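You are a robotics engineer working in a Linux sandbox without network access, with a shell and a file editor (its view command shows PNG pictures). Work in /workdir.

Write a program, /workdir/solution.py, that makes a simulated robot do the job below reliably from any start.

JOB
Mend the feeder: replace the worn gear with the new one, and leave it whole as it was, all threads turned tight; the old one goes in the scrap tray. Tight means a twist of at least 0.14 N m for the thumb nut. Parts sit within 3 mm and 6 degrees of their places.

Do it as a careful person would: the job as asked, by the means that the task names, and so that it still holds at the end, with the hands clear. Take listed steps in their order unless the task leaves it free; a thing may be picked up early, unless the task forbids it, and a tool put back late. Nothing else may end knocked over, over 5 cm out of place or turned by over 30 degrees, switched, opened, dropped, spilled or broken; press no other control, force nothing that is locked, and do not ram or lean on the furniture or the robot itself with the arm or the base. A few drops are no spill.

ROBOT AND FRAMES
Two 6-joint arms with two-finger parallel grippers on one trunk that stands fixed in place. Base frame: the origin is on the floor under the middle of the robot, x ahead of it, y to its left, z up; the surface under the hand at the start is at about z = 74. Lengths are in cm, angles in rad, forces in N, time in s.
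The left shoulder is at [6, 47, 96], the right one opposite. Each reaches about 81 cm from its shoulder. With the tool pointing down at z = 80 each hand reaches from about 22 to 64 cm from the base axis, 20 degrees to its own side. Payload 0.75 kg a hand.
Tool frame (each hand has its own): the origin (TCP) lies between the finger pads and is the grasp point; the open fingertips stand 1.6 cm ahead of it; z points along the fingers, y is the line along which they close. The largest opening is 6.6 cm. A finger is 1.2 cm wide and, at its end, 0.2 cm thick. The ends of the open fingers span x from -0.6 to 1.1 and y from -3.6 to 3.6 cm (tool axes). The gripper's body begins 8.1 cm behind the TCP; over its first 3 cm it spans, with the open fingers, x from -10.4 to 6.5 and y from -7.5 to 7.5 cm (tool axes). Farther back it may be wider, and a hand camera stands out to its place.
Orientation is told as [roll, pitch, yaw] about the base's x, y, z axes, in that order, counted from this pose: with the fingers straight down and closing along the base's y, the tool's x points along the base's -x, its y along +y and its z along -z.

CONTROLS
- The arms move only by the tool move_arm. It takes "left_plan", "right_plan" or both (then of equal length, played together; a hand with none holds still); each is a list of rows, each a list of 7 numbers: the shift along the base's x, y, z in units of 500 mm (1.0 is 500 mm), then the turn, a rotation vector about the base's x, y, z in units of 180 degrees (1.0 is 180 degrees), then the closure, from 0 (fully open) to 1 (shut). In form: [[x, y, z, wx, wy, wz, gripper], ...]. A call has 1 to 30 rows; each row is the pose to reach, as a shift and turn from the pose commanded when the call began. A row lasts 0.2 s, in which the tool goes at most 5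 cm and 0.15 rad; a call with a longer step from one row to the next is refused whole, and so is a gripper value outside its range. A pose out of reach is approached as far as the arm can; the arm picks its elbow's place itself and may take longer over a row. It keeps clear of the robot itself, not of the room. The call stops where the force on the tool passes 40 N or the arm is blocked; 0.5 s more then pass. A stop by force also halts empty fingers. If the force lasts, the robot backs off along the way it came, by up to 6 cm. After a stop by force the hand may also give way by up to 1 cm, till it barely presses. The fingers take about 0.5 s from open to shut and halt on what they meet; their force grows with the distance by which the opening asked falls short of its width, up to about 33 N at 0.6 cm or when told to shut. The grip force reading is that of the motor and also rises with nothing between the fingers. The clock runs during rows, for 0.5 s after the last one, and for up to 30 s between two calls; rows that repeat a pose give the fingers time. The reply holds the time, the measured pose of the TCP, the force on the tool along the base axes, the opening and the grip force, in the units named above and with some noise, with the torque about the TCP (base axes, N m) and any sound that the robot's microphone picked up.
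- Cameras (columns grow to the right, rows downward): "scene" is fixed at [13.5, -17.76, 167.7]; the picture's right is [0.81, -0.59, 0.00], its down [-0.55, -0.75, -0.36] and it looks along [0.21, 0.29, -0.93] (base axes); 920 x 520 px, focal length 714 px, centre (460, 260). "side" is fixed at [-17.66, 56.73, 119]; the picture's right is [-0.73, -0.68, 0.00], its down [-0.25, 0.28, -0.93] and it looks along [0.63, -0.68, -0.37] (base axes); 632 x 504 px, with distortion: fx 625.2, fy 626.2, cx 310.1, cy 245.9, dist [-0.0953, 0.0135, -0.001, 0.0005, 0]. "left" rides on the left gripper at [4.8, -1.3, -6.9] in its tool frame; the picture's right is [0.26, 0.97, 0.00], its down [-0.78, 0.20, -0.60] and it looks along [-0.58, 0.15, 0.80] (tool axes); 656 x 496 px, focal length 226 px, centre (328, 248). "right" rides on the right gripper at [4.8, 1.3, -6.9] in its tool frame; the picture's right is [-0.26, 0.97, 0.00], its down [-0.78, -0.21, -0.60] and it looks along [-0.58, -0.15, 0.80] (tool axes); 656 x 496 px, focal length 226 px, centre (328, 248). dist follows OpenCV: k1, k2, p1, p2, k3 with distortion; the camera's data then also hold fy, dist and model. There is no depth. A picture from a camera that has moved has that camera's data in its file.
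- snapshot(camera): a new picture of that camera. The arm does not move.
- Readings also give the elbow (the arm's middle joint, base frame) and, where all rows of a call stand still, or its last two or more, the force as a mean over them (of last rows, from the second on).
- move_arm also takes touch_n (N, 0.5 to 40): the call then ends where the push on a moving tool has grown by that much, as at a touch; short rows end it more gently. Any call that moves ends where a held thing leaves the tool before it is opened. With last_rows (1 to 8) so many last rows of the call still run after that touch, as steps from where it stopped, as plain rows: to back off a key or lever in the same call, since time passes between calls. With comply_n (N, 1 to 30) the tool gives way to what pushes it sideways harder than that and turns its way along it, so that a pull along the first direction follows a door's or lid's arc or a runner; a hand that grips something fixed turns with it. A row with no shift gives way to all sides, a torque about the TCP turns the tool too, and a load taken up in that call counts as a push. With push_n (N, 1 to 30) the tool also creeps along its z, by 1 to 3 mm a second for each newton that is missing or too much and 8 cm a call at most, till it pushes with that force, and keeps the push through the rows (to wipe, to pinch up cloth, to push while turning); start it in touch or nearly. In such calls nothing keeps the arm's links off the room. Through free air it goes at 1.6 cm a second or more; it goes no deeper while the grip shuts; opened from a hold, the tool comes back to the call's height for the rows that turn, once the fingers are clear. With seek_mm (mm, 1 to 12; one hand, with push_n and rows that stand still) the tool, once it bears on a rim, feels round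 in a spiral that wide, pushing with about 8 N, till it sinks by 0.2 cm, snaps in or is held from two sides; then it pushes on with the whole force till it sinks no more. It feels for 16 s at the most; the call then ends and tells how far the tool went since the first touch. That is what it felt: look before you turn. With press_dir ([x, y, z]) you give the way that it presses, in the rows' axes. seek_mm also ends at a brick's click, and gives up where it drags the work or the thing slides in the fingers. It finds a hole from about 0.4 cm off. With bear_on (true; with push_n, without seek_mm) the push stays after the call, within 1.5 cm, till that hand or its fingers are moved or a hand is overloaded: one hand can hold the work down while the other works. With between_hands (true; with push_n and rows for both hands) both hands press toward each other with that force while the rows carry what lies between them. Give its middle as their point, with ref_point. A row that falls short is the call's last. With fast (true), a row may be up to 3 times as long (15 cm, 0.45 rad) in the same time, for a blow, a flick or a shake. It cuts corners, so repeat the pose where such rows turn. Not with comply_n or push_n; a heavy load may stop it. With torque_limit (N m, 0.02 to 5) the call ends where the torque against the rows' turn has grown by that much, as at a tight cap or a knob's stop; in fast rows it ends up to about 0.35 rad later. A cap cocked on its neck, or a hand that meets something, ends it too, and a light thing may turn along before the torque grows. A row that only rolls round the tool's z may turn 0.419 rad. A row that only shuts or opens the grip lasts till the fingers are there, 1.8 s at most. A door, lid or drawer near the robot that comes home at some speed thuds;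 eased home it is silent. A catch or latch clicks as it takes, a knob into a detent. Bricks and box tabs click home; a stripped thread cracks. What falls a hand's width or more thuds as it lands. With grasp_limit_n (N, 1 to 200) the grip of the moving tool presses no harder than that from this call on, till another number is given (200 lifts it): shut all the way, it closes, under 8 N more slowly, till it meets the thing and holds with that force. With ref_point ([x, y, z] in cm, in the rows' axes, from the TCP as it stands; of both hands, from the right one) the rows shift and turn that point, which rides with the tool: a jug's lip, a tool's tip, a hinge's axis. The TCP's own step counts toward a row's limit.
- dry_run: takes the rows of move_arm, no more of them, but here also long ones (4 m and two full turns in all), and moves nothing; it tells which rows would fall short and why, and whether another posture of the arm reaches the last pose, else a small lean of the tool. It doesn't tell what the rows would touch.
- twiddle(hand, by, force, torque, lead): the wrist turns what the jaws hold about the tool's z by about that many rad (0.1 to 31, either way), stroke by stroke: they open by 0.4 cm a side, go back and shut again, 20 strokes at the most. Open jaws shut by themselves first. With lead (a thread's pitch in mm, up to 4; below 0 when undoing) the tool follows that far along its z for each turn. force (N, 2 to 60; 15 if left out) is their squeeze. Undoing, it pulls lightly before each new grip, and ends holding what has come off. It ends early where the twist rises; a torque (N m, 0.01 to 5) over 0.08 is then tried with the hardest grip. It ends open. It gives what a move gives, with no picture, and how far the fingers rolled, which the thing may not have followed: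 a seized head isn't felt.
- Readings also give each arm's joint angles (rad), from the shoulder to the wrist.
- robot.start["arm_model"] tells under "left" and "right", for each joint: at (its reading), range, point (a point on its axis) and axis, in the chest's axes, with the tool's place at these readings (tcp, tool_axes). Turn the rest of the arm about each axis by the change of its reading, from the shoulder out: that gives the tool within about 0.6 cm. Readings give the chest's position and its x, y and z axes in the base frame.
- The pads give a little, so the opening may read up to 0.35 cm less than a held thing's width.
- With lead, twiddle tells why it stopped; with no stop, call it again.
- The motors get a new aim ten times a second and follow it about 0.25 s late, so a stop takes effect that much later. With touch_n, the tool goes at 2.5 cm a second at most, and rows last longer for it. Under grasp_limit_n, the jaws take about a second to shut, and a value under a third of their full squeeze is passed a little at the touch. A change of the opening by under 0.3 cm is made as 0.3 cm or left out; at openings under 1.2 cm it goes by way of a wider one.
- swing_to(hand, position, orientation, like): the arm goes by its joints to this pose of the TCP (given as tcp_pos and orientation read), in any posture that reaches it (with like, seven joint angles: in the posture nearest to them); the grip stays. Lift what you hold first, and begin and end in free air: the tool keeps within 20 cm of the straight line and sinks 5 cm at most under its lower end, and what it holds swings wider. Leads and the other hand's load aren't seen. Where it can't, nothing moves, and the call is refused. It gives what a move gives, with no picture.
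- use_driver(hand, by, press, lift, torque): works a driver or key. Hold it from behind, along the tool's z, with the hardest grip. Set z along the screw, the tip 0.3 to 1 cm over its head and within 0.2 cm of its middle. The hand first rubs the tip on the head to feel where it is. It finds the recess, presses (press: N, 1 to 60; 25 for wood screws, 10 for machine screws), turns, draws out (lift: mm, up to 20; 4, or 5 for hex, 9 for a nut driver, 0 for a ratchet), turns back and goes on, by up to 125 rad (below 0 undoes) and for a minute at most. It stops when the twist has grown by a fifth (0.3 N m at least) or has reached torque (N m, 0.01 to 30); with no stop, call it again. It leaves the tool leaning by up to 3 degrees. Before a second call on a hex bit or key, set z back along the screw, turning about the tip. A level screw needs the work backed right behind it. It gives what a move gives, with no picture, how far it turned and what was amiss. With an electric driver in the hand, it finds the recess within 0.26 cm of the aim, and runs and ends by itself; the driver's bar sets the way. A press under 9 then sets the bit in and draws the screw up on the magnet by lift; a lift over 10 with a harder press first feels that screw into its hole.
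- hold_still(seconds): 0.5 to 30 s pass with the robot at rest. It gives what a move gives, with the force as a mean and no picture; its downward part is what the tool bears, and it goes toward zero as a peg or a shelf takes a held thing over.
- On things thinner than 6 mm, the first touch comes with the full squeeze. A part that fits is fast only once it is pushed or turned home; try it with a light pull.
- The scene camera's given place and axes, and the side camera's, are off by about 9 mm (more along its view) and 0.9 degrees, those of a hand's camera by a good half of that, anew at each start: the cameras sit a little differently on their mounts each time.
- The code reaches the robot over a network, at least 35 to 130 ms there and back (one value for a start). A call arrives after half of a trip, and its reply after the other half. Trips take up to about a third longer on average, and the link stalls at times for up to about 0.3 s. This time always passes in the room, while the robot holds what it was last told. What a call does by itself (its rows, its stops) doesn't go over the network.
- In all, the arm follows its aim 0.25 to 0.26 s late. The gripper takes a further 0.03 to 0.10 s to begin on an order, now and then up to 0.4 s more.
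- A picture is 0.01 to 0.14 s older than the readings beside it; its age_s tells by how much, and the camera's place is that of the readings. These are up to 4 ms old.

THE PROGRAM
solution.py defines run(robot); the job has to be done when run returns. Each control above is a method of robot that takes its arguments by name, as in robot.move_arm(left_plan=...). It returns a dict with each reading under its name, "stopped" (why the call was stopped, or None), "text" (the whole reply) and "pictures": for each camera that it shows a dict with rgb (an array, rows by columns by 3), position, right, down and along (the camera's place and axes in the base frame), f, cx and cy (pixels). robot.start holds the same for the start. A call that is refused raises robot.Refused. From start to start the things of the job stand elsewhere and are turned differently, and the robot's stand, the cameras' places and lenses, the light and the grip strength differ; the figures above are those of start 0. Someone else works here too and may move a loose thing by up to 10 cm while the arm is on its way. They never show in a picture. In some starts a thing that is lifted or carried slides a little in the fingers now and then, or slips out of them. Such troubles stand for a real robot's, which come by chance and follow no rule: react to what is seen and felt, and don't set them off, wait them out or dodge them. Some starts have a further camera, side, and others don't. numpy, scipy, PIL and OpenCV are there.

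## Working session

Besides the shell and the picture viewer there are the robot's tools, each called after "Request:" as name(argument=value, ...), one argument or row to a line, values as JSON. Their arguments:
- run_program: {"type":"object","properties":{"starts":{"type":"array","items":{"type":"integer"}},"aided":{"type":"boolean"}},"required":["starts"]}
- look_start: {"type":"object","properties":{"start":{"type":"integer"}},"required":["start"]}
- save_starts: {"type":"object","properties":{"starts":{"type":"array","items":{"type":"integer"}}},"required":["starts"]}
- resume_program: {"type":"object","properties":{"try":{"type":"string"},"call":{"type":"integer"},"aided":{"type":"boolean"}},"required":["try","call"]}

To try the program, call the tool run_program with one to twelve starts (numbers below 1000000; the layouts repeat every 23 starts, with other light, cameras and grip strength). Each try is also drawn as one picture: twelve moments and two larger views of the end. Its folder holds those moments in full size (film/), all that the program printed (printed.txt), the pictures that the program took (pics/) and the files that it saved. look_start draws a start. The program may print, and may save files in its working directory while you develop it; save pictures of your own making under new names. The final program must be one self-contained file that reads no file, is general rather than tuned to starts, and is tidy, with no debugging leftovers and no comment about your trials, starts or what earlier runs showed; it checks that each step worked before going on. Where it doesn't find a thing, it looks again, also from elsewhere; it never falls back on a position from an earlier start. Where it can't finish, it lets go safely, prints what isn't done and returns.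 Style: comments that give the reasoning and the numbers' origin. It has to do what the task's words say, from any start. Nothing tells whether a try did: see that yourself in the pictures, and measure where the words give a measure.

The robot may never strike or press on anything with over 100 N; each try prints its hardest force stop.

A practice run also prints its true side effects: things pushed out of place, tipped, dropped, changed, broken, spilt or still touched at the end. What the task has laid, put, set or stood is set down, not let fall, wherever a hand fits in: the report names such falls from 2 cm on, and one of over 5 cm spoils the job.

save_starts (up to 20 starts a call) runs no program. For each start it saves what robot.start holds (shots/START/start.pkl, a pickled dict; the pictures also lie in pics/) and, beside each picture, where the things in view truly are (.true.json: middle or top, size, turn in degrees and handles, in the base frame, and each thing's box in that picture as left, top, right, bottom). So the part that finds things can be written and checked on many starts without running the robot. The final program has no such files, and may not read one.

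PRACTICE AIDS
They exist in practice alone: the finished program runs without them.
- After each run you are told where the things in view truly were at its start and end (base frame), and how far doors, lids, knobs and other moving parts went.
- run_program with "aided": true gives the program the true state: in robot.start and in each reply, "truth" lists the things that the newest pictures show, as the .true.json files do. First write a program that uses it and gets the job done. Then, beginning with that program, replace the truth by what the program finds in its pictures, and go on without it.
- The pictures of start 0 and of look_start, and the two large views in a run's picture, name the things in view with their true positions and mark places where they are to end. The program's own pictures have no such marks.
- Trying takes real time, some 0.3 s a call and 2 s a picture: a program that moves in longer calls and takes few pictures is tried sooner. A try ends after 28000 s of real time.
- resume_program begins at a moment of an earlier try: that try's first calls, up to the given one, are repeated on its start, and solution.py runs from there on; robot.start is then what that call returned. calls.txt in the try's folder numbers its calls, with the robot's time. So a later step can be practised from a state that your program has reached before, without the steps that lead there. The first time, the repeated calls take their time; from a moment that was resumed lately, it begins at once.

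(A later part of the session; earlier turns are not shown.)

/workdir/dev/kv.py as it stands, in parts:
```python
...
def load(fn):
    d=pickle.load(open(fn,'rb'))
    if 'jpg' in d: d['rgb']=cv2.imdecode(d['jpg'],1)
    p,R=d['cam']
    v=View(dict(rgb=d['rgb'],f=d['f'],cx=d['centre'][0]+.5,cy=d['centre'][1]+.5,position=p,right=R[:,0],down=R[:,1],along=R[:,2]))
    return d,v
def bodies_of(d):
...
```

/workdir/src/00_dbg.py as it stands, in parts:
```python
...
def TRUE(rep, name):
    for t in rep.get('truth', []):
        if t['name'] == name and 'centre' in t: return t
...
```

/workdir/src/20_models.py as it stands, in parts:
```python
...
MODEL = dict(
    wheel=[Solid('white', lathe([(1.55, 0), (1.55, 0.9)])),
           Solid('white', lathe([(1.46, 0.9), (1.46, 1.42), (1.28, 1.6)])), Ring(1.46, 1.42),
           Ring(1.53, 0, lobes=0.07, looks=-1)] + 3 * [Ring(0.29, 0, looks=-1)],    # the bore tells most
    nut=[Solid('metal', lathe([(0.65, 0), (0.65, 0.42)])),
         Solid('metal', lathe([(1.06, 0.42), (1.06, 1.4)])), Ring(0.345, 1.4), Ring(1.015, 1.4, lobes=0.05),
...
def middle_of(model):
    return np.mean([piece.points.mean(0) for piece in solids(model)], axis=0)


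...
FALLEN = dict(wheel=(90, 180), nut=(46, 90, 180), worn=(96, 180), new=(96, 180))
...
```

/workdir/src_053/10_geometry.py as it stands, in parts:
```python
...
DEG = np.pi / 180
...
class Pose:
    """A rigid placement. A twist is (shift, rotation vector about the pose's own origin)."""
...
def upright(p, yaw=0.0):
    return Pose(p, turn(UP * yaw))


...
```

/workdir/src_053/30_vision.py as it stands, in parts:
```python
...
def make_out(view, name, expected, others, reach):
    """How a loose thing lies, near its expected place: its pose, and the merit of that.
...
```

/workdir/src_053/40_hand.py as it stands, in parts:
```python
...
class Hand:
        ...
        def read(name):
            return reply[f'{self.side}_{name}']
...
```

```bash
cd /workdir; ls runs | tail -8; ls runs/054*/ | head -30; d=$(ls -d runs/*054*2064* 2>/dev/null | head -1); echo $d; cat src/40_hand.py | sed -n 1,460p
```

```text
053_start2067
053_start2068
053_start2069
053_start2070
054_start2064
054_start2066
054_start2067
054_start2070
runs/054_start2064/:
calls.txt
film
film.png
k001_scene.pkl
k002_calib.pkl
k003_calib.pkl
k004_new_pick_up.pkl
k005_new_pick_up.pkl
k006_scene.pkl
k007_new_pick_up.pkl
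k008_new_pick_up.pkl
k009_scene.pkl
k010_new_pick_up.pkl
k011_new_pick_up.pkl
k012_new_pick_up.pkl
k013_new_pick_up.pkl
k014_new_pick_up.pkl
k015_new_pick_up.pkl
k016_new_pick_up.pkl
k017_new_pick_up.pkl
k018_new_pick_up.pkl
k019_new_pick_up.pkl
k020_new_pick_up.pkl
k021_new_pick_up.pkl
k022_new_pick_up.pkl
k023_new_pick_up.pkl
k024_new_pick_up.pkl
k025_new_pick_up.pkl
k026_new_pick_up.pkl
runs/054_start2064


# ---------------------------------------------------------------- a hand

class Mishap(Exception):
    """A step has not worked, but may when it is begun afresh."""


class Trouble(Exception):
    """The job can't be finished."""


# Command minus reading, per joint (rad): its mean under the arm's own weight, and the friction's
# dead band to either side of that, as they read when the arm steps to and fro in free air.
SAG = np.array([0.0, -0.023, -0.010, 0.0, 0.0, 0.0])
PLAY = np.array([0.004, 0.016, 0.008, 0.002, 0.003, 0.007])
WRIST = 20.0        # from the TCP back to the wrist's centre
EASY_REACH = 59.3   # from the shoulder to the wrist's centre; the straight arm has 60.5
STRAIGHT = 0.45     # least reading of the elbow, which is straight at 0.21
TRUNK = 26.0        # a low, upright tool is free beyond this x; the robot's guard of its trunk begins at 21 to 25
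CARRY = 11.4        # height of fingertips or a part's foot on the way: the whole feeder is 10 high
STROKE = 2.85       # the wrist rolls this far to either side of its middle
OPENING = 6.7       # opening per unit of closure, with the pads just touching at closure 0.99
ROW_UNITS = np.repeat([50, np.pi], 3)


class Hand:
    """An arm with its gripper and camera, steered by where the tool truly is.

    The readings are off by joint zero errors, and the camera by its mount. Those are estimated
    (a Kalman filter) from every picture that shows the feeder or the fingers. The state is:
    6 joint offsets, the mount's twist in the tool frame, and a shift of the arm's base.
    """

    def __init__(self, robot, side):
        self.robot, self.side, self.sign = robot, side, 1 if side == 'left' else -1
        model, chest = robot.start['arm_model'][side], np.array(robot.start['chest position'])
        self.joints = [j for j, axis in enumerate(model['axis']) if any(axis)]
        self.zero = np.array(model['at'])[self.joints]
        self.limits = np.array(model['range'])[self.joints] + [0.06, -0.06]
        self.limits[2, 0] = STRAIGHT
        self.axes = [unit(model['axis'][j]) for j in self.joints]
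        self.pivots = [chest + model['point'][j] for j in self.joints]
        self.home = Pose(chest + model['tcp'], Rotation.from_matrix(np.array(model['tool_axes']).T).as_matrix())
        self.shoulder = self.pivots[1]
        # The left camera's right, down and along in the tool frame; the right camera is its mirror image.
        axes = np.array([[0.2562, 0.9666, 0], [-0.7755, 0.2055, -0.597], [-0.577, 0.153, 0.8023]])
        axes[[0, 1, 2], [0, 1, 1]] *= self.sign
        self.given_mount = Pose([4.8, -1.3 * self.sign, -6.9], Rotation.from_matrix(axes.T).as_matrix())
        self.forget()
        self.closure, self.heard, self.calibrated = 0.0, set(), False
        self.held = self.grip = self.held_width = None
        self.q = np.array(robot.start[side + '_joint angles'])[self.joints]
        self.take(robot.start)
        self.command = self.q + SAG / 2
        # A picture's data give the read pose too, but for a fixed offset.
        seen = View(robot.start['pictures'][side]).pose @ self.given_mount.inv()
        self.picture_offset = self.chain(self.q)[0].minus(seen)

    # ---- kinematics

    def chain(self, q):
        """The tool's pose at these joint angles, and its twist per joint."""
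        pose, axes, pivots = Pose(), [], []
        for axis, pivot, angle in zip(self.axes, self.pivots, q - self.zero):
            axes.append(pose.R @ axis)
            pivots.append(pose @ pivot)
            R = turn(axis * angle)
            pose = pose @ Pose(pivot - R @ pivot, R)
        pose = pose @ self.home
        return pose, np.r_[np.cross(axes, pose.p - np.array(pivots)).T, np.transpose(axes)]

    def solve(self, pose, q, limits):
        """Joint angles for a pose. At a joint's limit the place goes first and the tool leans."""
        scale = np.array([1, 1, 1, 1.5, 1.5, 1.5])
        low, high = limits.T
        q = np.clip(q, low, high)
        for _ in range(40):
            at, jacobian = self.chain(q)
            damped, miss = np.r_[scale[:, None] * jacobian, 0.03 * np.eye(6)], scale * pose.minus(at)
            step = lsq_linear(damped, np.r_[miss, np.zeros(6)], (low - q, high - q + 1e-9), 'bvls').x
            q = q + step * min(1, 0.3 / (np.abs(step).max() + 1e-9))
            if np.abs(step).max() < 2e-5:
                break
        return q

    def true_pose(self, q, error=None):
        error = self.error if error is None else error
        return self.chain(q + error[:6])[0].shifted(error[12:])

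    def angles_for(self, pose, q=None, elbow=np.inf):
        """The readings at which the tool truly has this pose, with the elbow moved by so much at most."""
        q, limits = self.q if q is None else q, np.r_[self.limits[:5], [[-np.inf, np.inf]]]
        limits[2] = np.clip(limits[2], q[2] - elbow, q[2] + elbow)
        q = self.solve(pose.shifted(-self.error[12:]), q + self.error[:6], limits + self.error[:6, None])
        q = q - self.error[:6]
        return np.r_[q[:5], np.clip(wrap(q[5]), *self.limits[5])]

    def leaned(self, pose):
        """The pose, leaned about the fingertips till the wrist is within easy reach, and that lean."""
        shoulder = self.shoulder + self.error[12:]
        axis = unit(np.cross(UP, shoulder - pose.p))
        for lean in np.arange(60) * DEG:
            tool = pose.turned(turn(axis * lean), [0, 0, TIP])
            if length(tool @ [0, 0, -WRIST] - shoulder) < EASY_REACH:
                break
        return tool, lean

    def attains(self, pose):
        """Whether the wrist's joints allow this pose."""
        q = self.angles_for(pose)
        return abs(q[5]) < STROKE and length(self.true_pose(q).minus(pose)[3:]) < 3 * DEG

    def near_trunk(self, pose):
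        read = self.chain(self.angles_for(pose))[0]
        return min(read.p[0], (read @ [0, 0, -WRIST])[0] + 4) < TRUNK

    def reaches(self, pose):
        return self.leaned(pose)[1] == 0 and self.attains(pose) and not self.near_trunk(pose)

    def allowed(self, pose):
        """Whether the robot would let the tool come down to this pose. Near the trunk a dry run tells."""
        if not self.near_trunk(pose):
            return True
        origin, above = self.chain(self.command)[0], self.angles_for(pose.shifted(UP * CARRY))
        way = [*np.linspace(self.command, above, 9)[1:], self.angles_for(pose, above)]
        rows = [np.r_[self.chain(q)[0].minus(origin) / ROW_UNITS, self.closure].tolist() for q in way]
        text = self.robot.dry_run(**{self.side + '_plan': rows})['text']
        LOG('DRY', pose.p, 'yaw', pose.yaw / DEG, 'lean', 180 - pose.tilt / DEG, text[:200])  #dbg
        return 'fall short' not in text

    def way_to(self, places):
        """How far places are from the shoulder, seen from above."""
        return np.linalg.norm((places - self.shoulder - self.error[12:])[..., :2], axis=-1)

    def lean_at(self, place):
        return self.leaned(pointing_down(place + UP * (TIP + 1)))[1]

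    def camera(self, error=None):
        error = self.error if error is None else error
        return self.true_pose(self.q, error) @ self.given_mount.plus(error[6:12])

    @property
    def pose(self):
        return self.true_pose(self.q)

    @property
    def point(self):
        """The point of the tool that is steered: the foot of what it holds upright, or else between the fingertips."""
        return self.grip.p if self.held and not self.holds_fallen else np.array([0, 0, TIP])

    @property
    def holds_fallen(self):
        return self.grip.tilt < 150 * DEG

    def height_at(self, pose):
        return (pose @ self.point)[2] - BENCH

    @property
    def height(self):
        return self.height_at(self.pose)

    # ---- readings and their errors

    def forget(self):
        """Before any picture, the errors are only known by their told size."""
        joints, mount, base = np.array([2.5, 1, 1, 3, 3, 3]) * DEG, [0.7] * 3 + [0.4 * DEG] * 3, [1.5, 1.5, 0.4]
        self.error, self.doubt = np.zeros(15), np.diag(np.r_[joints, mount, base] ** 2)

    def widened(self, shift):
        """The doubt of the errors, were the arm also off by about this shift and each joint by 0.3 degrees."""
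        return self.doubt + np.diag(np.square([0.3 * DEG] * 6 + [0] * 6 + shift))

    def take(self, reply):
        """Note a reply. The joint readings are coarse; the TCP's reading gives finer angles."""
        def read(name):
            return reply[f'{self.side}_{name}']
        R = Rotation.from_euler('xyz', read('orientation')).as_matrix() @ TOOL_DOWN
        self.moved_to(self.refined(Pose(read('tcp_pos'), R), np.array(read('joint angles'))[self.joints]))
        self.width, self.stopped = read('width'), reply['stopped']
        self.force = np.array(reply.get(self.side + '_mean force', read('wrist_force')))
        self.twist = -np.array(read('wrist_torque')) @ R[:, 2]      # against turning clockwise
        for line in reply['text'].splitlines():
            if line.startswith('heard'):
                self.heard.update(re.findall('[a-z]+', line))
        self.reply = reply  #dbg
        NOTE(self, reply)  #dbg

    @property
    def bearing(self):
        """The upward force on the tool as the shoulder alone tells it; the elbow's friction drops out."""
        arm = self.chain(self.q)[0] @ [0, 0, -WRIST] - self.shoulder
        return self.force[2] - arm[2] * (self.force[:2] @ arm[:2]) / (arm[:2] @ arm[:2])

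    def refined(self, pose, q):
        """Joint angles that suit a pose, read to 0.01 cm and 1 mrad, and these angles, read to 4 mrad."""
        at, jacobian = self.chain(q)
        J = jacobian / np.r_[[0.01] * 3, [0.001] * 3][:, None]
        miss = pose.minus(at) / np.r_[[0.01] * 3, [0.001] * 3]
        return q + np.linalg.solve(J.T @ J + np.eye(6) / 0.004 ** 2, J.T @ miss)

    def moved_to(self, q):
        """The links bend differently in another posture, so old pictures count for less there."""
        way = length(self.chain(q)[0].p - self.chain(self.q)[0].p) + 3 * abs(q[5] - self.q[5])
        drift = np.r_[np.array([0.01, 0.015, 0.015, 0.03, 0.03, 0.02]) * DEG, np.zeros(6), [0.004] * 3]
        self.doubt = self.doubt + np.diag(drift ** 2) * way
        self.q = q

    def sensitivity(self, measure):
        now = measure(self.error)
        return np.array([measure(self.error + e).minus(now) for e in 1e-4 * np.eye(15)]).T / 1e-4

    def learn(self, measure, fit, floor):
        """Correct the errors so that measure(errors), a pose, comes to what a fit has found."""
        H = self.sensitivity(measure)
        noise = np.linalg.inv(fit.weight + 1e-6 * np.eye(6)) + np.diag(np.square(floor))
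        gain = self.doubt @ H.T @ np.linalg.inv(H @ self.doubt @ H.T + noise)
        self.error = self.error + gain @ fit.pose.minus(measure(self.error))
        self.doubt = (np.eye(15) - gain @ H) @ self.doubt
        self.doubt = (self.doubt + self.doubt.T) / 2

    def look(self):
        view = View(self.robot.snapshot(camera=self.side)['pictures'][self.side])
        self.moved_to(self.refined((view.pose @ self.given_mount.inv()).plus(self.picture_offset), self.q))
        view.pose = self.camera()
        return view

    def in_the_way(self):
        """What rides with the hand and hides things from its camera."""
        riders = [(fingers(self.width), self.pose)]
        return riders + ([(MODEL[self.held], self.pose @ self.grip)] if self.held else [])

    def see_fingers(self, view, within=np.inf):
        """Find the camera's mount from the fingers. False if they don't show, or not that near where they should.

        The camera may sit 1 cm to a side, which makes about 25 px, and several times as far along its view.
        """
        model, tool, camera = fingers(self.width), self.pose, view.pose

        def fitted(depth):
            start = search(view, model, [tool.shifted(camera.R[:, 2] * depth)], (), 50)[0]
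            start = Pose(start @ [0, 0, TIP] - tool.R[:, 2] * TIP, tool.R)
            return Fit(view, model, start, tool, [0.7] * 3 + [0.4 * DEG] * 3, reaches=(6, 4, 3, 2, 1.5))

        fit = max(map(fitted, np.linspace(-3.2, 3.2, 17)), key=attrgetter('share'))
        LOG('fingers', self.side, fit.share, fit.count, fit.pose.minus(tool))  #dbg
        if fit.share < 0.7 or length(fit.pose.p - tool.p) > within:
            return False
        self.learn(lambda e: camera @ self.given_mount.plus(e[6:12]).inv(), fit, [0.02] * 3 + [0.2 * DEG] * 3)
        view.pose = self.camera()
        return True

    def see_fixed(self, view, model, place, others=()):
        """Correct the errors from the feeder, whose place is known. It is sought within twice their deviation."""
        camera, others = view.pose, list(others) + self.in_the_way()

        def shown(error):
            return camera @ self.camera(error).inv() @ place

        def sought(doubt):
            H = self.sensitivity(shown)
            spread = 4 * H @ doubt @ H.T + np.diag(np.square([0.1] * 3 + [0.5 * DEG] * 3))
            scale = view.f / length(place.p - camera.p)
            reach = int(np.clip(scale * np.sqrt(np.trace(spread[:3, :3])), 6, 60))
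            starts = [place]
            if reach > 15:      # so far off, the outline's size, turn and parallax differ too
                middle = Pose(place.p + 5 * UP)
                starts = [middle @ Pose(unit(middle.p - camera.p) * d, turn(UP * a * DEG)) @ middle.inv() @ place
                          for a in (-7, -3.5, 0, 3.5, 7) for d in (-1, 0, 1)]
                starts += [place.shifted(0.9 * way.R[0]) for way in turns(360, 45)]
            start = search(view, model, starts, others, reach)[0]
            self.reach = reach  #dbg
            return Fit(view, model, start, place, spread, others, (6, 5, 4, 3, 2, 1.5) if reach > 15 else (3, 2, 1.5))

        fit = sought(self.doubt)
        # From right over the feeder, 0.85 or more of its outline fits. If less does, the errors were learnt wrongly.
        if fit.share < 0.8 and length((self.pose.p - place.p)[:2]) < 6:
            doubt = self.widened([0.7] * 3)
            wider = sought(doubt)
            LOG('WIDER', fit.share, wider.share)  #dbg
            if wider.share > 0.85:
                fit, self.doubt = wider, doubt
        LOG('fixed', self.side, self.reach, fit.share, fit.count, (fit.pose @ [0, 0, 8] - place @ [0, 0, 8]), fit.pose.minus(place)[3:] / DEG)  #dbg
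        if fit.share < 0.6 or fit.count < 50:
            return False
        self.learn(shown, fit, [0.01] * 3 + [0.1 * DEG] * 3)
        view.pose = self.camera()
        return True

    def see_held(self, view, others):
        """Find how the held part sits. The pads fix it along y; it may have slid or tipped between them."""
        tool, model, others = self.pose, MODEL[self.held], list(others) + [(fingers(self.width), self.pose)]
        expected, axes = tool @ self.grip, np.kron(np.eye(2), tool.R)
        tipping = dict(cover=5, new=3).get(self.held, 1.5) * DEG     # the tilt of the other parts hardly shows
        spinning = 5 * DEG if self.held == 'nut' else 1 * DEG
        spread = axes @ np.diag(np.square([0.4, 0.04, 0.25, 1 * DEG, tipping, spinning])) @ axes.T
        fit = fit_part(view, self.held, [expected], expected, spread, others)
        start = search(view, model, [expected.shifted(tool.R[:, 2] * d) for d in (-0.4, 0, 0.4, 0.8)], others, 14)[0]
        moved = fit_part(view, self.held, [start], expected, spread, others)
        LOG('held', self.held, fit.share, fit.count, (tool.inv() @ fit.pose).minus(self.grip) / np.repeat([1, DEG], 3), '|', moved.share, moved.count, (tool.inv() @ moved.pose).minus(self.grip) / np.repeat([1, DEG], 3))  #dbg
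        fit = moved if moved.share > fit.share + 0.02 else fit
        if fit.share > 0.45:
            self.grip = tool.inv() @ fit.pose

    # ---- motion

    def ended(self, reply):
        """Note how a move has ended. False if it was stopped, which also moves the command to where the arm is."""
        self.take(reply)
        if self.stopped:
            self.command = self.q.copy()
        if self.held and ('left the tool' in (self.stopped or '') or self.width < 0.6 * self.held_width):
            lost, self.held = self.held, None
            raise Mishap(f'the {PARTS[lost].title} slipped out of the fingers')
        return not self.stopped

    def play(self, rows, **options):
        return self.ended(self.robot.move_arm(**{self.side + '_plan': rows}, **options))

    def send(self, commands):
        """Play joint commands as rows, with more put between them to keep under a row's 5 cm and 0.15 rad."""
        waypoints = [self.chain(self.command)[0]]
        for command in commands:
            last = waypoints[-1]
            twist = self.chain(command)[0].minus(last)
            n = max(1, int(np.ceil(max(length(twist[:3]) / 4.5, length(twist[3:]) / 0.14))))
            waypoints += [last.plus(twist * (i + 1) / n) for i in range(n)]
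        for i in range(0, len(waypoints) - 1, 30):
            origin, part = waypoints[i], waypoints[i + 1:i + 31]
            if not self.play([np.r_[pose.minus(origin) / ROW_UNITS, self.closure].tolist() for pose in part]):
                return False
        self.command = np.array(commands[-1])
        return True

    def swing(self, q):
        """Go to these joint angles. Rows only shift the command; after this it is known exactly."""
        like = np.zeros(7)
        like[self.joints] = q
        pose = self.chain(q)[0]
        angles = Rotation.from_matrix(pose.R @ TOOL_DOWN).as_euler('xyz')
        reply = self.robot.swing_to(hand=self.side, position=pose.p.tolist(), orientation=angles.tolist(),
                                    like=like.tolist())
        self.command = q
        return self.ended(reply)

    def travel(self, *poses):
        """Go through free air along straight lines, to within a few millimetres."""
        q, steps = self.q, []
        for pose in poses:
            start, end = q, self.angles_for(pose, q)
            a, b = self.true_pose(start).p, self.true_pose(end).p
            n = max(2, int(np.ceil(max(length(b - a) / 3, np.abs(end - start).max() / 0.12))))
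            for share in np.arange(1, n + 1) / n:
                between = start + (end - start) * share
                before, q = q, self.angles_for(Pose(a + (b - a) * share, self.true_pose(between).R), between)
                steps.append(q + SAG + 0.6 * np.clip((q - before) / 0.003, -1, 1) * PLAY)
        if not self.send(steps + steps[-1:]):
            raise Mishap(f'the {self.side} arm was stopped on its way')

    def step(self, goal, rise):
        """Rise by so much (sink, if below 0) while the steered point is brought over its place in `goal`.

        The wrist has the least friction, so it takes out the last 0.15 cm, and the lean that this
        leaves is put up with to 1 degree. Errors are taken out by 0.6 per step, as joints slip in
        jerks. Where the base or the shoulder has to turn round, its command skips the dead band.
        A nearly straight elbow is kept almost still, since for each millimetre of reach it moves the
        hand up or down by seven. Rows would bend it all the same, so the joints are then told directly.
        """
        now, point = self.pose, self.point
        aim = self.true_pose(self.angles_for(goal.shifted(UP * (self.height + rise - self.height_at(goal)))))
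        miss, spin = 0.6 * (goal @ point - now @ point)[:2], 0.6 * aim.minus(now)[3:]
        coarse = beyond(miss, 0.6 * 0.15)
        R = turn(np.r_[beyond(spin[:2], 0.6 * DEG), beyond(spin[2:], 0.15 * DEG)])
        elbow = np.interp(self.q[2], [0.55, 0.8, 1.2], [0.002, 0.012, 0.1])
        way = self.angles_for(now.turned(R, point).shifted(np.r_[coarse, rise]), elbow=elbow) - self.q
        wrist = self.chain(self.q + self.error[:6])[1][:, 3:5]
        lever = wrist[:3] + np.cross(wrist[3:].T, now.R @ point).T
        way[3:5] += np.linalg.solve(lever[:2], miss - coarse)
        wish = [np.sign(way[0]) * (abs(way[0]) > 0.0007), -np.sign(rise), 0, 0, 0, 0]
        lacking = SAG + 0.6 * PLAY * wish - (self.command - self.q)
        slack = np.where(lacking * wish > 0, lacking, 0)
        rows = max(1, int(abs(rise) / 0.3))
        commands = [self.command + slack + way * (i + 1) / rows for i in range(rows)]
        done = self.swing(commands[-1]) if self.q[2] < 0.6 else self.send(commands)
        STATE(self, '   step', goal)  #dbg
        # The shoulder pushes with 0.6 N for each mrad of lead. With far less, the robot has held the rows back.
        if (self.command - self.q)[1] > 0.02 + 0.002 * max(self.bearing, 0):
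            LOG('NOTE held back')  #dbg
            self.relax()
            return False
        return done

    def slide(self, goal, pace=0.3, limit=7.0, until=None):
        """Go straight up or down to a pose. False if more than `limit` N resist; free air reads up to 5."""
        way = np.sign(self.height_at(goal) - self.height)
        for _ in range(60):
            rest = way * (self.height_at(goal) - self.height)
            if rest < 0.1 or until in self.heard:
                return True
            if not self.step(goal, way * min(rest, pace)) or -way * self.bearing > limit:
                break
        return False

    def rise(self, by, limit=12.0):
        return self.slide(self.pose.shifted(UP * by), 0.45, limit)

    def settle(self, goal, within=0.07):
        """Take out what is left of the error. Near full stretch a step may overshoot by 0.6 cm in height.

        Where the height is good, a slight sinking keeps the shoulder's friction one way.
        """
        for attempt in range(12):
            miss = goal @ self.point - self.pose @ self.point
            level = abs(miss[2]) < 0.17 + 0.01 * attempt
            if level and length(miss[:2]) < within + 0.01 * attempt or self.bearing > 8:
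                return
            self.step(goal, -0.02 if level else 0.7 * miss[2])

    def feel(self, wide):
        """Let the robot feel round for the hole in a spiral so many mm wide, and push the load down into it."""
        down = self.chain(self.angles_for(self.pose.shifted(-UP)))[0].p - self.chain(self.q)[0].p
        self.play([[0] * 6 + [self.closure]] * 2, push_n=10, seek_mm=wide, press_dir=unit(down).tolist())
        STATE(self, 'felt')  #dbg
        self.relax()

    def relax(self):
        """Put every joint's command in the middle of its dead band: the tool then pushes nowhere."""
        self.swing(self.q + SAG)

    def set_opening(self, width):
        self.closure = float(np.clip(0.99 - width / OPENING, 0, 1))
        self.send([self.command] * 2)

    def roll(self, angle):
        """Turn the last joint alone, in rows of under 0.419 rad; more than 0 is anticlockwise from above."""
        calls = int(np.ceil(abs(angle) / 3))
        for _ in range(calls):
            part = self.sign * angle / calls
            n, axis = int(np.ceil(abs(part) / 0.4)), self.chain(self.command)[1][3:, 5]
            rows = [[0, 0, 0, *(axis * part * (i + 1) / n / np.pi), self.closure] for i in range(n)]
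            if not self.play(rows):
                raise Mishap(f'the {self.side} wrist was stopped')
            self.command = self.command + [0, 0, 0, 0, 0, part]

    @property
    def rolled(self):
        return self.sign * self.q[5]
```

```bash
cd /workdir; grep -v '^   step\|   way' runs/054_start2064/log.txt | sed -n '40,130p' | cut -c1-200; python3 dev/kv.py v/p2064.png 4 2 1 runs/054_start2064/k01[0-3]*.pkl 2>&1 | tail -3; sed -n 1,40p dev/kv.py
```

```text
spot dish 1.69 tilt 0.00 [-8.22  9.1  -0.1 ] moved [-0.09 -0.12 -0.1 ]
      TRUE dish [-8.3  9.2 -0. ] est-true [ 0.08 -0.1  -0.1 ] yaw -60.00 tilt 0 est tilt 0.00
spot new 1.73 tilt 0.00 [-6.89 12.6   0.4 ] moved [ 0.92 -0.   -0.  ]
      TRUE new [-7.   12.6   0.41] est-true [ 0.11  0.   -0.01] yaw 129.00 tilt 0 est tilt 0.00
fixed left 6 0.77 78 [ 0.06  0.1  -0.04] [-0.74  0.19 -0.22]
PIC k008_new_pick_up
spot dish 1.79 tilt 0.00 [-8.21  9.06 -0.09] moved [ 0.01 -0.03  0.01]
      TRUE dish [-8.3  9.2 -0. ] est-true [ 0.09 -0.14 -0.09] yaw -60.00 tilt 0 est tilt 0.00
spot new 1.71 tilt 0.00 [-6.89 12.55  0.42] moved [ 0.   -0.05  0.02]
      TRUE new [-7.   12.6   0.41] est-true [ 0.11 -0.05  0.01] yaw 129.00 tilt 0 est tilt 0.00
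shut #61 p [-6.9  12.29  1.68] off [-0.01 -0.01] lean [-0.7  0.3] B 3.9 F [-3  2] tw -0.09 w 1.46 q2 2.03 lead [ -3  -7 -10  -1  -1   3]
DROP new [-2.49 -2.49  0.  ] 30.00
MISHAP the new gear was dropped #72
MOVE get clear of new #72
MOVE find new #76
PIC k009_scene
gone []
sight dish ['0.77 [-8.13  9.1 ]', '0.77 [-8.12  9.11]', '0.77 [-8.14  9.1 ]', '0.76 [-8.13  9.11]']
      TRUE dish [-8.3  9.1 -0. ] est-true [0.17 0.   0.  ] yaw -60.00 tilt 0 est tilt 0.00
sight new ['0.84 [-9.57  5.86]', '0.80 [-9.58  5.79]', '0.79 [-9.53  5.93]', '0.67 [-9.57  5.86]', '0.63 [-9.58  5.79]']
      TRUE new [-9.2   5.3   0.81] est-true [-0.49  0.58 -0.41] yaw -37.00 tilt 26 est tilt 0.00
MOVE put on 3 new #79
stance new yaw -90.39 lean 0.00 to axis 0.00 room 0.50 cost 6.00
fixed left 7 1.00 42 [ 0.11 -0.07 -0.01] [ 0.02 -0.17 -0.08]
PIC k010_new_pick_up
spot dish 1.89 tilt 0.00 [-8.11  9.05 -0.04] moved [ 0.01 -0.05 -0.04]
      TRUE dish [-8.3  9.1 -0. ] est-true [ 0.19 -0.05 -0.04] yaw -60.00 tilt 0 est tilt 0.00
spot new 1.12 tilt 0.00 [-9.25  5.52  0.42] moved [ 0.43 -0.35  0.02]
      TRUE new [-9.2   5.3   0.81] est-true [-0.05  0.22 -0.39] yaw -37.00 tilt 26 est tilt 0.00
fixed left 8 0.80 35 [ 0.09 -0.11  0.09] [-0.07 -0.11  0.14]
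PIC k011_new_pick_up
spot dish 1.85 tilt 0.00 [-8.11  9.   -0.02] moved [ 0.   -0.06  0.02]
      TRUE dish [-8.3  9.1 -0. ] est-true [ 0.19 -0.1  -0.02] yaw -60.00 tilt 0 est tilt 0.00
spot new 1.08 tilt 96.00 [-8.34  5.7   1.58] moved [0.91 0.18 1.16]
      TRUE new [-9.2   5.3   0.81] est-true [ 0.09 -0.21 -0.32] yaw -37.00 tilt 26 est tilt 96.00
REPLAN True -7.04 0.15
MOVE put on 3 new #88
stance new yaw 38.52 lean 38.00 to axis 58.00 room -0.09 cost 26.17
fixed left 11 0.88 212 [ 0.17 -0.13  0.33] [ 0.2  -0.75 -0.  ]
PIC k012_new_pick_up
spot dish 1.47 tilt 0.00 [-8.37  9.1  -0.15] moved [-0.26  0.1  -0.13]
      TRUE dish [-8.3  9.1 -0. ] est-true [-0.07 -0.   -0.15] yaw -60.00 tilt 0 est tilt 0.00
spot new 1.27 tilt 96.00 [-9.42  4.46  1.74] moved [-1.08 -1.24  0.16]
      TRUE new [-9.2   5.3   0.81] est-true [ 0.08  0.1  -0.17] yaw -37.00 tilt 26 est tilt 96.00
REPLAN True -0.08 -0.39
MOVE put on 3 new #93
stance new yaw -107.47 lean 28.50 to axis 67.50 room -0.00 cost 22.93
fixed left 7 0.73 169 [-0.12 -0.07 -0.12] [0.06 0.03 0.15]
PIC k013_new_pick_up
spot dish 1.86 tilt 0.00 [-8.24  9.13 -0.04] moved [0.13 0.03 0.11]
      TRUE dish [-8.3  9.1 -0. ] est-true [ 0.06  0.03 -0.04] yaw -60.00 tilt 0 est tilt 0.00
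spot new 1.44 tilt 96.00 [-8.85  5.77  1.48] moved [ 0.56  1.31 -0.26]
      TRUE new [-9.2   5.3   0.81] est-true [-0.09 -0.42 -0.43] yaw -37.00 tilt 26 est tilt 96.00
REPLAN True -0.19 -0.30
MOVE put on 3 new #98
DRY [31.83 16.14 77.2 ] yaw -26.30 lean 38.00 every row is in reach
stance new yaw -26.30 lean 38.00 to axis 94.72 room 0.29 cost 27.90
fixed left 6 0.94 181 [-0.08  0.1  -0.09] [ 0.03  0.24 -0.23]
PIC k014_new_pick_up
spot dish 1.56 tilt 0.00 [-8.2   9.19 -0.04] moved [ 0.05  0.06 -0.  ]
      TRUE dish [-8.3  9.1 -0. ] est-true [ 0.1   0.09 -0.04] yaw -60.00 tilt 0 est tilt 0.00
spot new 1.34 tilt 96.00 [-9.93  4.96  1.68] moved [-1.08 -0.81  0.2 ]
      TRUE new [-9.2   5.3   0.81] est-true [ 0.19  0.01 -0.22] yaw -37.00 tilt 26 est tilt 96.00
REPLAN True -0.32 -0.01
MOVE put on 3 new #104
stance new yaw 110.85 lean 38.00 to axis 94.72 room 0.29 cost 27.91
fixed left 6 0.90 307 [-0.03  0.06 -0.07] [0.1  0.29 0.12]
PIC k015_new_pick_up
spot dish 1.88 tilt 0.00 [-8.22  9.12 -0.04] moved [-0.02 -0.07 -0.  ]
      TRUE dish [-8.3  9.1 -0. ] est-true [ 0.08  0.02 -0.04] yaw -60.00 tilt 0 est tilt 0.00
spot new 1.23 tilt 96.00 [-10.06   4.72   1.65] moved [-0.12 -0.23 -0.03]
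      TRUE new [-9.2   5.3   0.81] est-true [ 0.05 -0.19 -0.25] yaw -37.00 tilt 26 est tilt 96.00
fixed left 6 0.97 259 [-0.05  0.03  0.05] [-0.25 -0.21  0.12]
PIC k016_new_pick_up
spot dish 1.82 tilt 0.00 [-8.22  9.13 -0.07] moved [-0.    0.01 -0.03]
      TRUE dish [-8.3  9.1 -0. ] est-true [ 0.08  0.03 -0.07] yaw -60.00 tilt 0 est tilt 0.00
spot new 1.24 tilt 96.00 [-8.72  4.55  1.77] moved [ 1.33 -0.18  0.11]
      TRUE new [-9.2   5.3   0.81] est-true [-0.14  0.02 -0.14] yaw -37.00 tilt 26 est tilt 96.00
REPLAN True -1.01 -0.01
MOVE put on 3 new #115
stance new yaw -51.33 lean 0.00 to axis 96.00 room 0.05 cost 26.48
fixed left 6 0.91 133 [ 0.12 -0.06  0.04] [ 0.01 -0.13  0.1 ]
PIC k017_new_pick_up
spot dish 1.90 tilt 0.00 [-8.18  9.15 -0.08] moved [ 0.04  0.02 -0.02]
      TRUE dish [-8.3  9.1 -0. ] est-true [ 0.12  0.05 -0.08] yaw -60.00 tilt 0 est tilt 0.00
spot new 1.26 tilt 96.00 [-8.52  5.55  1.8 ] moved [0.21 1.   0.04]
      TRUE new [-9.2   5.3   0.81] est-true [-0.19 -0.21 -0.1 ] yaw -37.00 tilt 26 est tilt 96.00
REPLAN True 0.11 -0.25
MOVE put on 3 new #120
DRY [31.63 15.99 76.74] yaw 27.81 lean 38.00 every row is in reach
stance new yaw 27.81 lean 38.00 to axis 58.00 room -0.06 cost 24.47
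    x0,y0,x1,y1=(0,0,im.shape[1],im.shape[0]) if crop=='-' else map(int,crop.split(','))
    ^^^^^^^^^^^
ValueError: not enough values to unpack (expected 4, got 1)
"""kv.py out cols scale crop files... : montage of k*.pkl; env OV=1 overlays the model"""
import sys, os, pickle, glob, numpy as np, cv2
OFFLINE=True
exec(''.join(open(f).read() for f in sorted(glob.glob('/workdir/src/[0-3]*.py'))))
def load(fn):
    d=pickle.load(open(fn,'rb'))
    if 'jpg' in d: d['rgb']=cv2.imdecode(d['jpg'],1)
    p,R=d['cam']
    v=View(dict(rgb=d['rgb'],f=d['f'],cx=d['centre'][0]+.5,cy=d['centre'][1]+.5,position=p,right=R[:,0],down=R[:,1],along=R[:,2]))
    return d,v
def bodies_of(d):
    bodies=[]
    if 'tool' in d: bodies.append((fingers(d['width']),Pose(*d['tool'])))
    if d.get('held'): bodies.append((MODEL[d['held']],Pose(*d['tool'])@Pose(*d['grip'])))
    if 'F' in d:
        F=Pose(*d['F']); bodies.append((FRAME,F))
        for n in d.get('on',[]): bodies.append((MODEL[n],F@Pose(PARTS[n].seat)))
    for n,p in d.get('loose',{}).items(): bodies.append((MODEL[n],Pose(*p)))
    return bodies
if __name__=='__main__':
    out,cols,scale,crop=sys.argv[1],int(sys.argv[2]),float(sys.argv[3]),sys.argv[4]
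    ims=[]
    for fn in sys.argv[5:]:
        d,v=load(fn)
        im=d['rgb'].copy()
        x0,y0,x1,y1=(0,0,im.shape[1],im.shape[0]) if crop=='-' else map(int,crop.split(','))
        im=cv2.resize(im[y0:y1,x0:x1],None,fx=scale,fy=scale,interpolation=cv2.INTER_CUBIC if scale>=1 else cv2.INTER_AREA)
        if os.environ.get('OV'):
            bodies=bodies_of(d)
            for i,(m,p) in enumerate(bodies):
                m=[Solid(s.stuff,s.points,s.sharp or s.stuff=='steel') if isinstance(s,Solid) else s for s in m]
                try: o=Outline(v,m,p,bodies[:i]+bodies[i+1:])
                except Exception as e: continue
                for u in o.pixels:
                    cv2.circle(im,tuple(np.round(((u+.5)-[x0,y0])*scale-.5).astype(int).tolist()),0 if scale<3 else 1,(0,255,0),-1)
        cv2.putText(im,fn.split('/')[-2].split('_')[-1][5:]+' '+os.path.basename(fn)[:-4],(4,14),0,0.45,(255,255,0),1)
        ims.append(im)
    h,w=max(i.shape[0] for i in ims),max(i.shape[1] for i in ims)
    ims=[np.pad(i,((0,h-i.shape[0]),(0,w-i.shape[1]),(0,0))) for i in ims]
    while len(ims)%cols: ims.append(ims[0]*0)
```

```bash
cd /workdir; python3 dev/kv.py v/p2064.png 4 2.2 230,190,430,370 runs/054_start2064/k01[0-7]*.pkl 2>&1 | tail -3
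```

```text
(no output)
```

View /workdir/v/p2064.png

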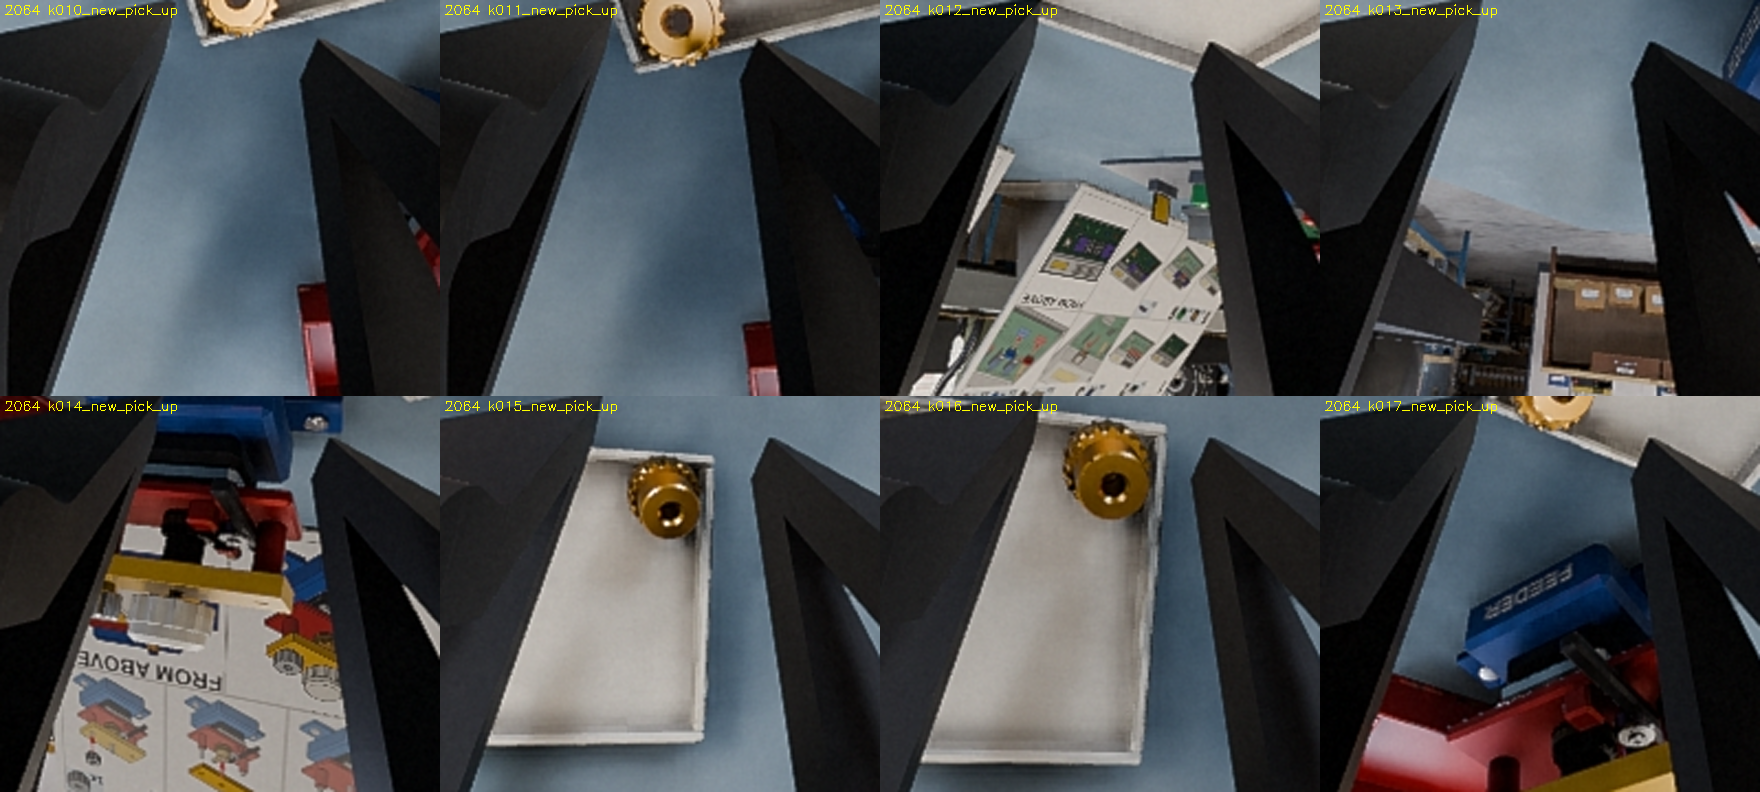

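```bash
cd /workdir; cat > dev/e55.py <<'EOF'
import sys, glob
sys.argv=['x']; __name__='kv'
exec(open('/workdir/dev/kv.py').read())
def LOG(*a): pass
import time
for fn in sorted(glob.glob('/workdir/runs/054_start2064/k0[12]*_new_pick_up.pkl'))[:12]:
    d,v=load(fn)
    t=TRUE(dict(truth=d['truth']),'new gear')
    exp=Pose(*d['loose']['new'])
    exp=upright([*(exp@middle_of(MODEL['new']))[:2], 74.4],0)
    d['loose'].pop('new')
    others=bodies_of(d)
    for tl in ((96,180),(28,96,180),(28,60,96,150,180)):
        FALLEN['new']=tl
        t0=time.time()
        p,m=make_out(v,'new',exp,others,45)
        print(fn[-24:],tl,'merit %.2f tilt %.0f head %.0f'%(m,p.tilt/DEG,p.yaw/DEG),(p@middle_of(MODEL['new'])-d['F'][0]).round(2),'%.1fs'%(time.time()-t0))
EOF
python3 dev/e55.py
```

```text
064/k010_new_pick_up.pkl (96, 180) merit 1.30 tilt 180 head -0 [-9.22  5.49  1.39] 0.3s
064/k010_new_pick_up.pkl (28, 96, 180) merit 1.47 tilt 28 head 125 [-9.05  5.27  1.77] 0.7s
064/k010_new_pick_up.pkl (28, 60, 96, 150, 180) merit 1.56 tilt 150 head -67 [-9.05  5.11  1.63] 1.3s
064/k011_new_pick_up.pkl (96, 180) merit 1.16 tilt 180 head -0 [-9.21  5.41  1.38] 0.4s
064/k011_new_pick_up.pkl (28, 96, 180) merit 1.44 tilt 28 head 104 [-9.18  5.11  1.76] 0.8s
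064/k011_new_pick_up.pkl (28, 60, 96, 150, 180) merit 1.34 tilt 150 head -84 [-9.22  4.97  1.65] 1.5s
064/k012_new_pick_up.pkl (96, 180) merit 1.18 tilt 96 head 74 [-9.11  5.45  1.61] 0.4s
064/k012_new_pick_up.pkl (28, 96, 180) merit 1.70 tilt 28 head 117 [-9.24  5.25  1.83] 0.8s
064/k012_new_pick_up.pkl (28, 60, 96, 150, 180) merit 1.70 tilt 28 head 117 [-9.24  5.25  1.83] 1.5s
064/k013_new_pick_up.pkl (96, 180) merit 1.24 tilt 96 head -124 [-9.32  4.78  1.25] 0.4s
064/k013_new_pick_up.pkl (28, 96, 180) merit 1.67 tilt 28 head 123 [-9.19  5.32  1.81] 0.8s
064/k013_new_pick_up.pkl (28, 60, 96, 150, 180) merit 1.67 tilt 28 head 123 [-9.19  5.32  1.81] 1.5s
064/k014_new_pick_up.pkl (96, 180) merit 1.32 tilt 96 head 20 [-9.    5.33  1.6 ] 0.4s
064/k014_new_pick_up.pkl (28, 96, 180) merit 1.61 tilt 28 head 113 [-9.24  5.35  1.81] 0.9s
064/k014_new_pick_up.pkl (28, 60, 96, 150, 180) merit 1.61 tilt 28 head 113 [-9.24  5.35  1.81] 1.5s
064/k015_new_pick_up.pkl (96, 180) merit 1.20 tilt 180 head -0 [-9.29  5.33  1.43] 0.3s
064/k015_new_pick_up.pkl (28, 96, 180) merit 1.54 tilt 28 head 123 [-9.18  5.31  1.77] 0.7s
064/k015_new_pick_up.pkl (28, 60, 96, 150, 180) merit 1.54 tilt 28 head 123 [-9.18  5.31  1.77] 1.3s
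064/k016_new_pick_up.pkl (96, 180) merit 1.12 tilt 180 head -0 [-9.22  5.38  1.42] 0.3s
064/k016_new_pick_up.pkl (28, 96, 180) merit 1.59 tilt 28 head 122 [-9.19  5.33  1.76] 0.7s
064/k016_new_pick_up.pkl (28, 60, 96, 150, 180) merit 1.59 tilt 28 head 122 [-9.19  5.33  1.76] 1.5s
064/k017_new_pick_up.pkl (96, 180) merit 1.15 tilt 0 head -0 [-9.25  5.57  1.44] 0.4s
064/k017_new_pick_up.pkl (28, 96, 180) merit 1.63 tilt 28 head 119 [-9.15  5.27  1.77] 0.7s
064/k017_new_pick_up.pkl (28, 60, 96, 150, 180) merit 1.63 tilt 28 head 119 [-9.15  5.27  1.77] 1.3s
064/k018_new_pick_up.pkl (96, 180) merit 1.34 tilt 96 head 65 [-9.1   5.42  1.67] 0.4s
064/k018_new_pick_up.pkl (28, 96, 180) merit 1.69 tilt 28 head 117 [-9.22  5.31  1.81] 0.8s
064/k018_new_pick_up.pkl (28, 60, 96, 150, 180) merit 1.69 tilt 28 head 117 [-9.22  5.31  1.81] 1.4s
064/k019_new_pick_up.pkl (96, 180) merit 1.22 tilt 0 head -0 [-9.35  5.5   1.49] 0.3s
064/k019_new_pick_up.pkl (28, 96, 180) merit 1.60 tilt 28 head 125 [-9.14  5.32  1.75] 0.7s
064/k019_new_pick_up.pkl (28, 60, 96, 150, 180) merit 1.60 tilt 28 head 125 [-9.14  5.32  1.75] 1.4s
064/k020_new_pick_up.pkl (96, 180) merit 1.08 tilt 96 head -124 [-9.01  5.13  1.35] 0.4s
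064/k020_new_pick_up.pkl (28, 96, 180) merit 1.60 tilt 28 head 125 [-9.12  5.33  1.8 ] 0.8s
064/k020_new_pick_up.pkl (28, 60, 96, 150, 180) merit 1.60 tilt 28 head 125 [-9.12  5.33  1.8 ] 1.4s
064/k021_new_pick_up.pkl (96, 180) merit 1.19 tilt 96 head -140 [-9.13  5.01  1.29] 0.3s
064/k021_new_pick_up.pkl (28, 96, 180) merit 1.61 tilt 28 head 121 [-9.16  5.34  1.77] 0.7s
064/k021_new_pick_up.pkl (28, 60, 96, 150, 180) merit 1.61 tilt 28 head 121 [-9.16  5.34  1.77] 1.4s
```

```bash
cd /workdir; ls -d runs/0[45]*/ | wc -l; ls runs/0[45]*/k*_{new,worn}_{pick_up,set_down}.pkl 2>/dev/null | wc -l; cat > dev/e56.py <<'EOF'
import sys, glob
part=int(sys.argv[1]); sys.argv=['x']; __name__='kv'
exec(open('/workdir/dev/kv.py').read())
W=[]
def LOG(*a):
    if a[0]=='   way': W.append((a[2], a[5]+a[7], a[6]))
FALLEN['new']=FALLEN['worn']=(28,96,180)
fs=sorted(f for p in ('new_pick_up','worn_pick_up','new_set_down','worn_set_down') for f in glob.glob(f'/workdir/runs/0[45]*/k*_{p}.pkl'))
for fn in fs[part::2]:
    if '054_start2064' in fn: continue
    name='new' if '_new_' in fn else 'worn'
    d,v=load(fn)
    if name not in d.get('loose',{}) or d.get('held'): continue
    t=TRUE(dict(truth=d['truth'] or []),name+' gear')
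    if not t: continue
    exp=Pose(*d['loose'].pop(name))
    W.clear()
    try: p,m=make_out(v,name,exp,bodies_of(d),45)
    except Exception as e: print(fn,e); continue
    ev=lambda w: np.sqrt(w[2])*(w[1]-.9)
    a=max([ev(w) for w in W if w[0]==28]); b=max([ev(w) for w in W if w[0]!=28])
    print(fn[14:],'true',t['tilt'],'est %.0f merit %.2f'%(p.tilt/DEG,m),'margin %.2f'%(a-b),flush=True)
EOF
(python3 dev/e56.py 0 > /tmp/e56_0.txt & python3 dev/e56.py 1 > /tmp/e56_1.txt; wait); cat /tmp/e56_?.txt | wc -l; cat /tmp/e56_?.txt | sort -k9 -g | tail -25
```

```text
80
208
186
044_start2028/k019_worn_set_down.pkl true 0 est 0 merit 1.78 margin -0.82
041_start1174/k019_worn_set_down.pkl true 0 est 0 merit 1.79 margin -0.74
045_start1204/k019_worn_set_down.pkl true 0 est 0 merit 1.81 margin -0.74
052_start1174/k019_worn_set_down.pkl true 0 est 0 merit 1.76 margin -0.67
052_start2056/k025_worn_set_down.pkl true 0 est 0 merit 1.69 margin -0.60
041_start1151/k019_worn_set_down.pkl true 0 est 0 merit 1.81 margin -0.57
045_start1209/k025_worn_set_down.pkl true 0 est 0 merit 1.60 margin -0.53
041_start1125/k019_worn_set_down.pkl true 0 est 0 merit 1.72 margin -0.50
044_start2028/k045_new_set_down.pkl true 0 est 0 merit 1.62 margin -0.44
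045_start1209/k022_worn_pick_up.pkl true 0 est 0 merit 1.34 margin -0.30
047_start2055/k019_worn_set_down.pkl true 0 est 0 merit 1.76 margin -0.29
045_start1209/k019_worn_set_down.pkl true 0 est 0 merit 1.55 margin -0.22
052_start2055/k019_worn_set_down.pkl true 0 est 0 merit 1.73 margin -0.20
052_start1151/k019_worn_set_down.pkl true 0 est 0 merit 1.78 margin -0.11
045_start1200/k019_worn_set_down.pkl true 0 est 0 merit 1.68 margin -0.09
045_start1203/k019_worn_set_down.pkl true 0 est 0 merit 1.64 margin -0.03
045_start1214/k023_worn_pick_up.pkl true 0 est 0 merit 1.62 margin 0.03
045_start1214/k019_worn_set_down.pkl true 0 est 0 merit 1.65 margin 0.04
045_start1214/k025_worn_set_down.pkl true 0 est 0 merit 1.61 margin 0.45
052_start2056/k019_worn_set_down.pkl true 0 est 0 merit 1.57 margin 0.56
045_start1212/k019_worn_set_down.pkl true 0 est 0 merit 1.66 margin 0.58
045_start1206/k019_worn_set_down.pkl true 0 est 0 merit 1.60 margin 0.69
047_start2052/k019_worn_set_down.pkl true 0 est 0 merit 1.50 margin 0.77
045_start1214/k022_worn_pick_up.pkl true 0 est 0 merit 1.56 margin 1.44
052_start2056/k022_worn_pick_up.pkl true 0 est 0 merit 1.53 margin 1.70
```

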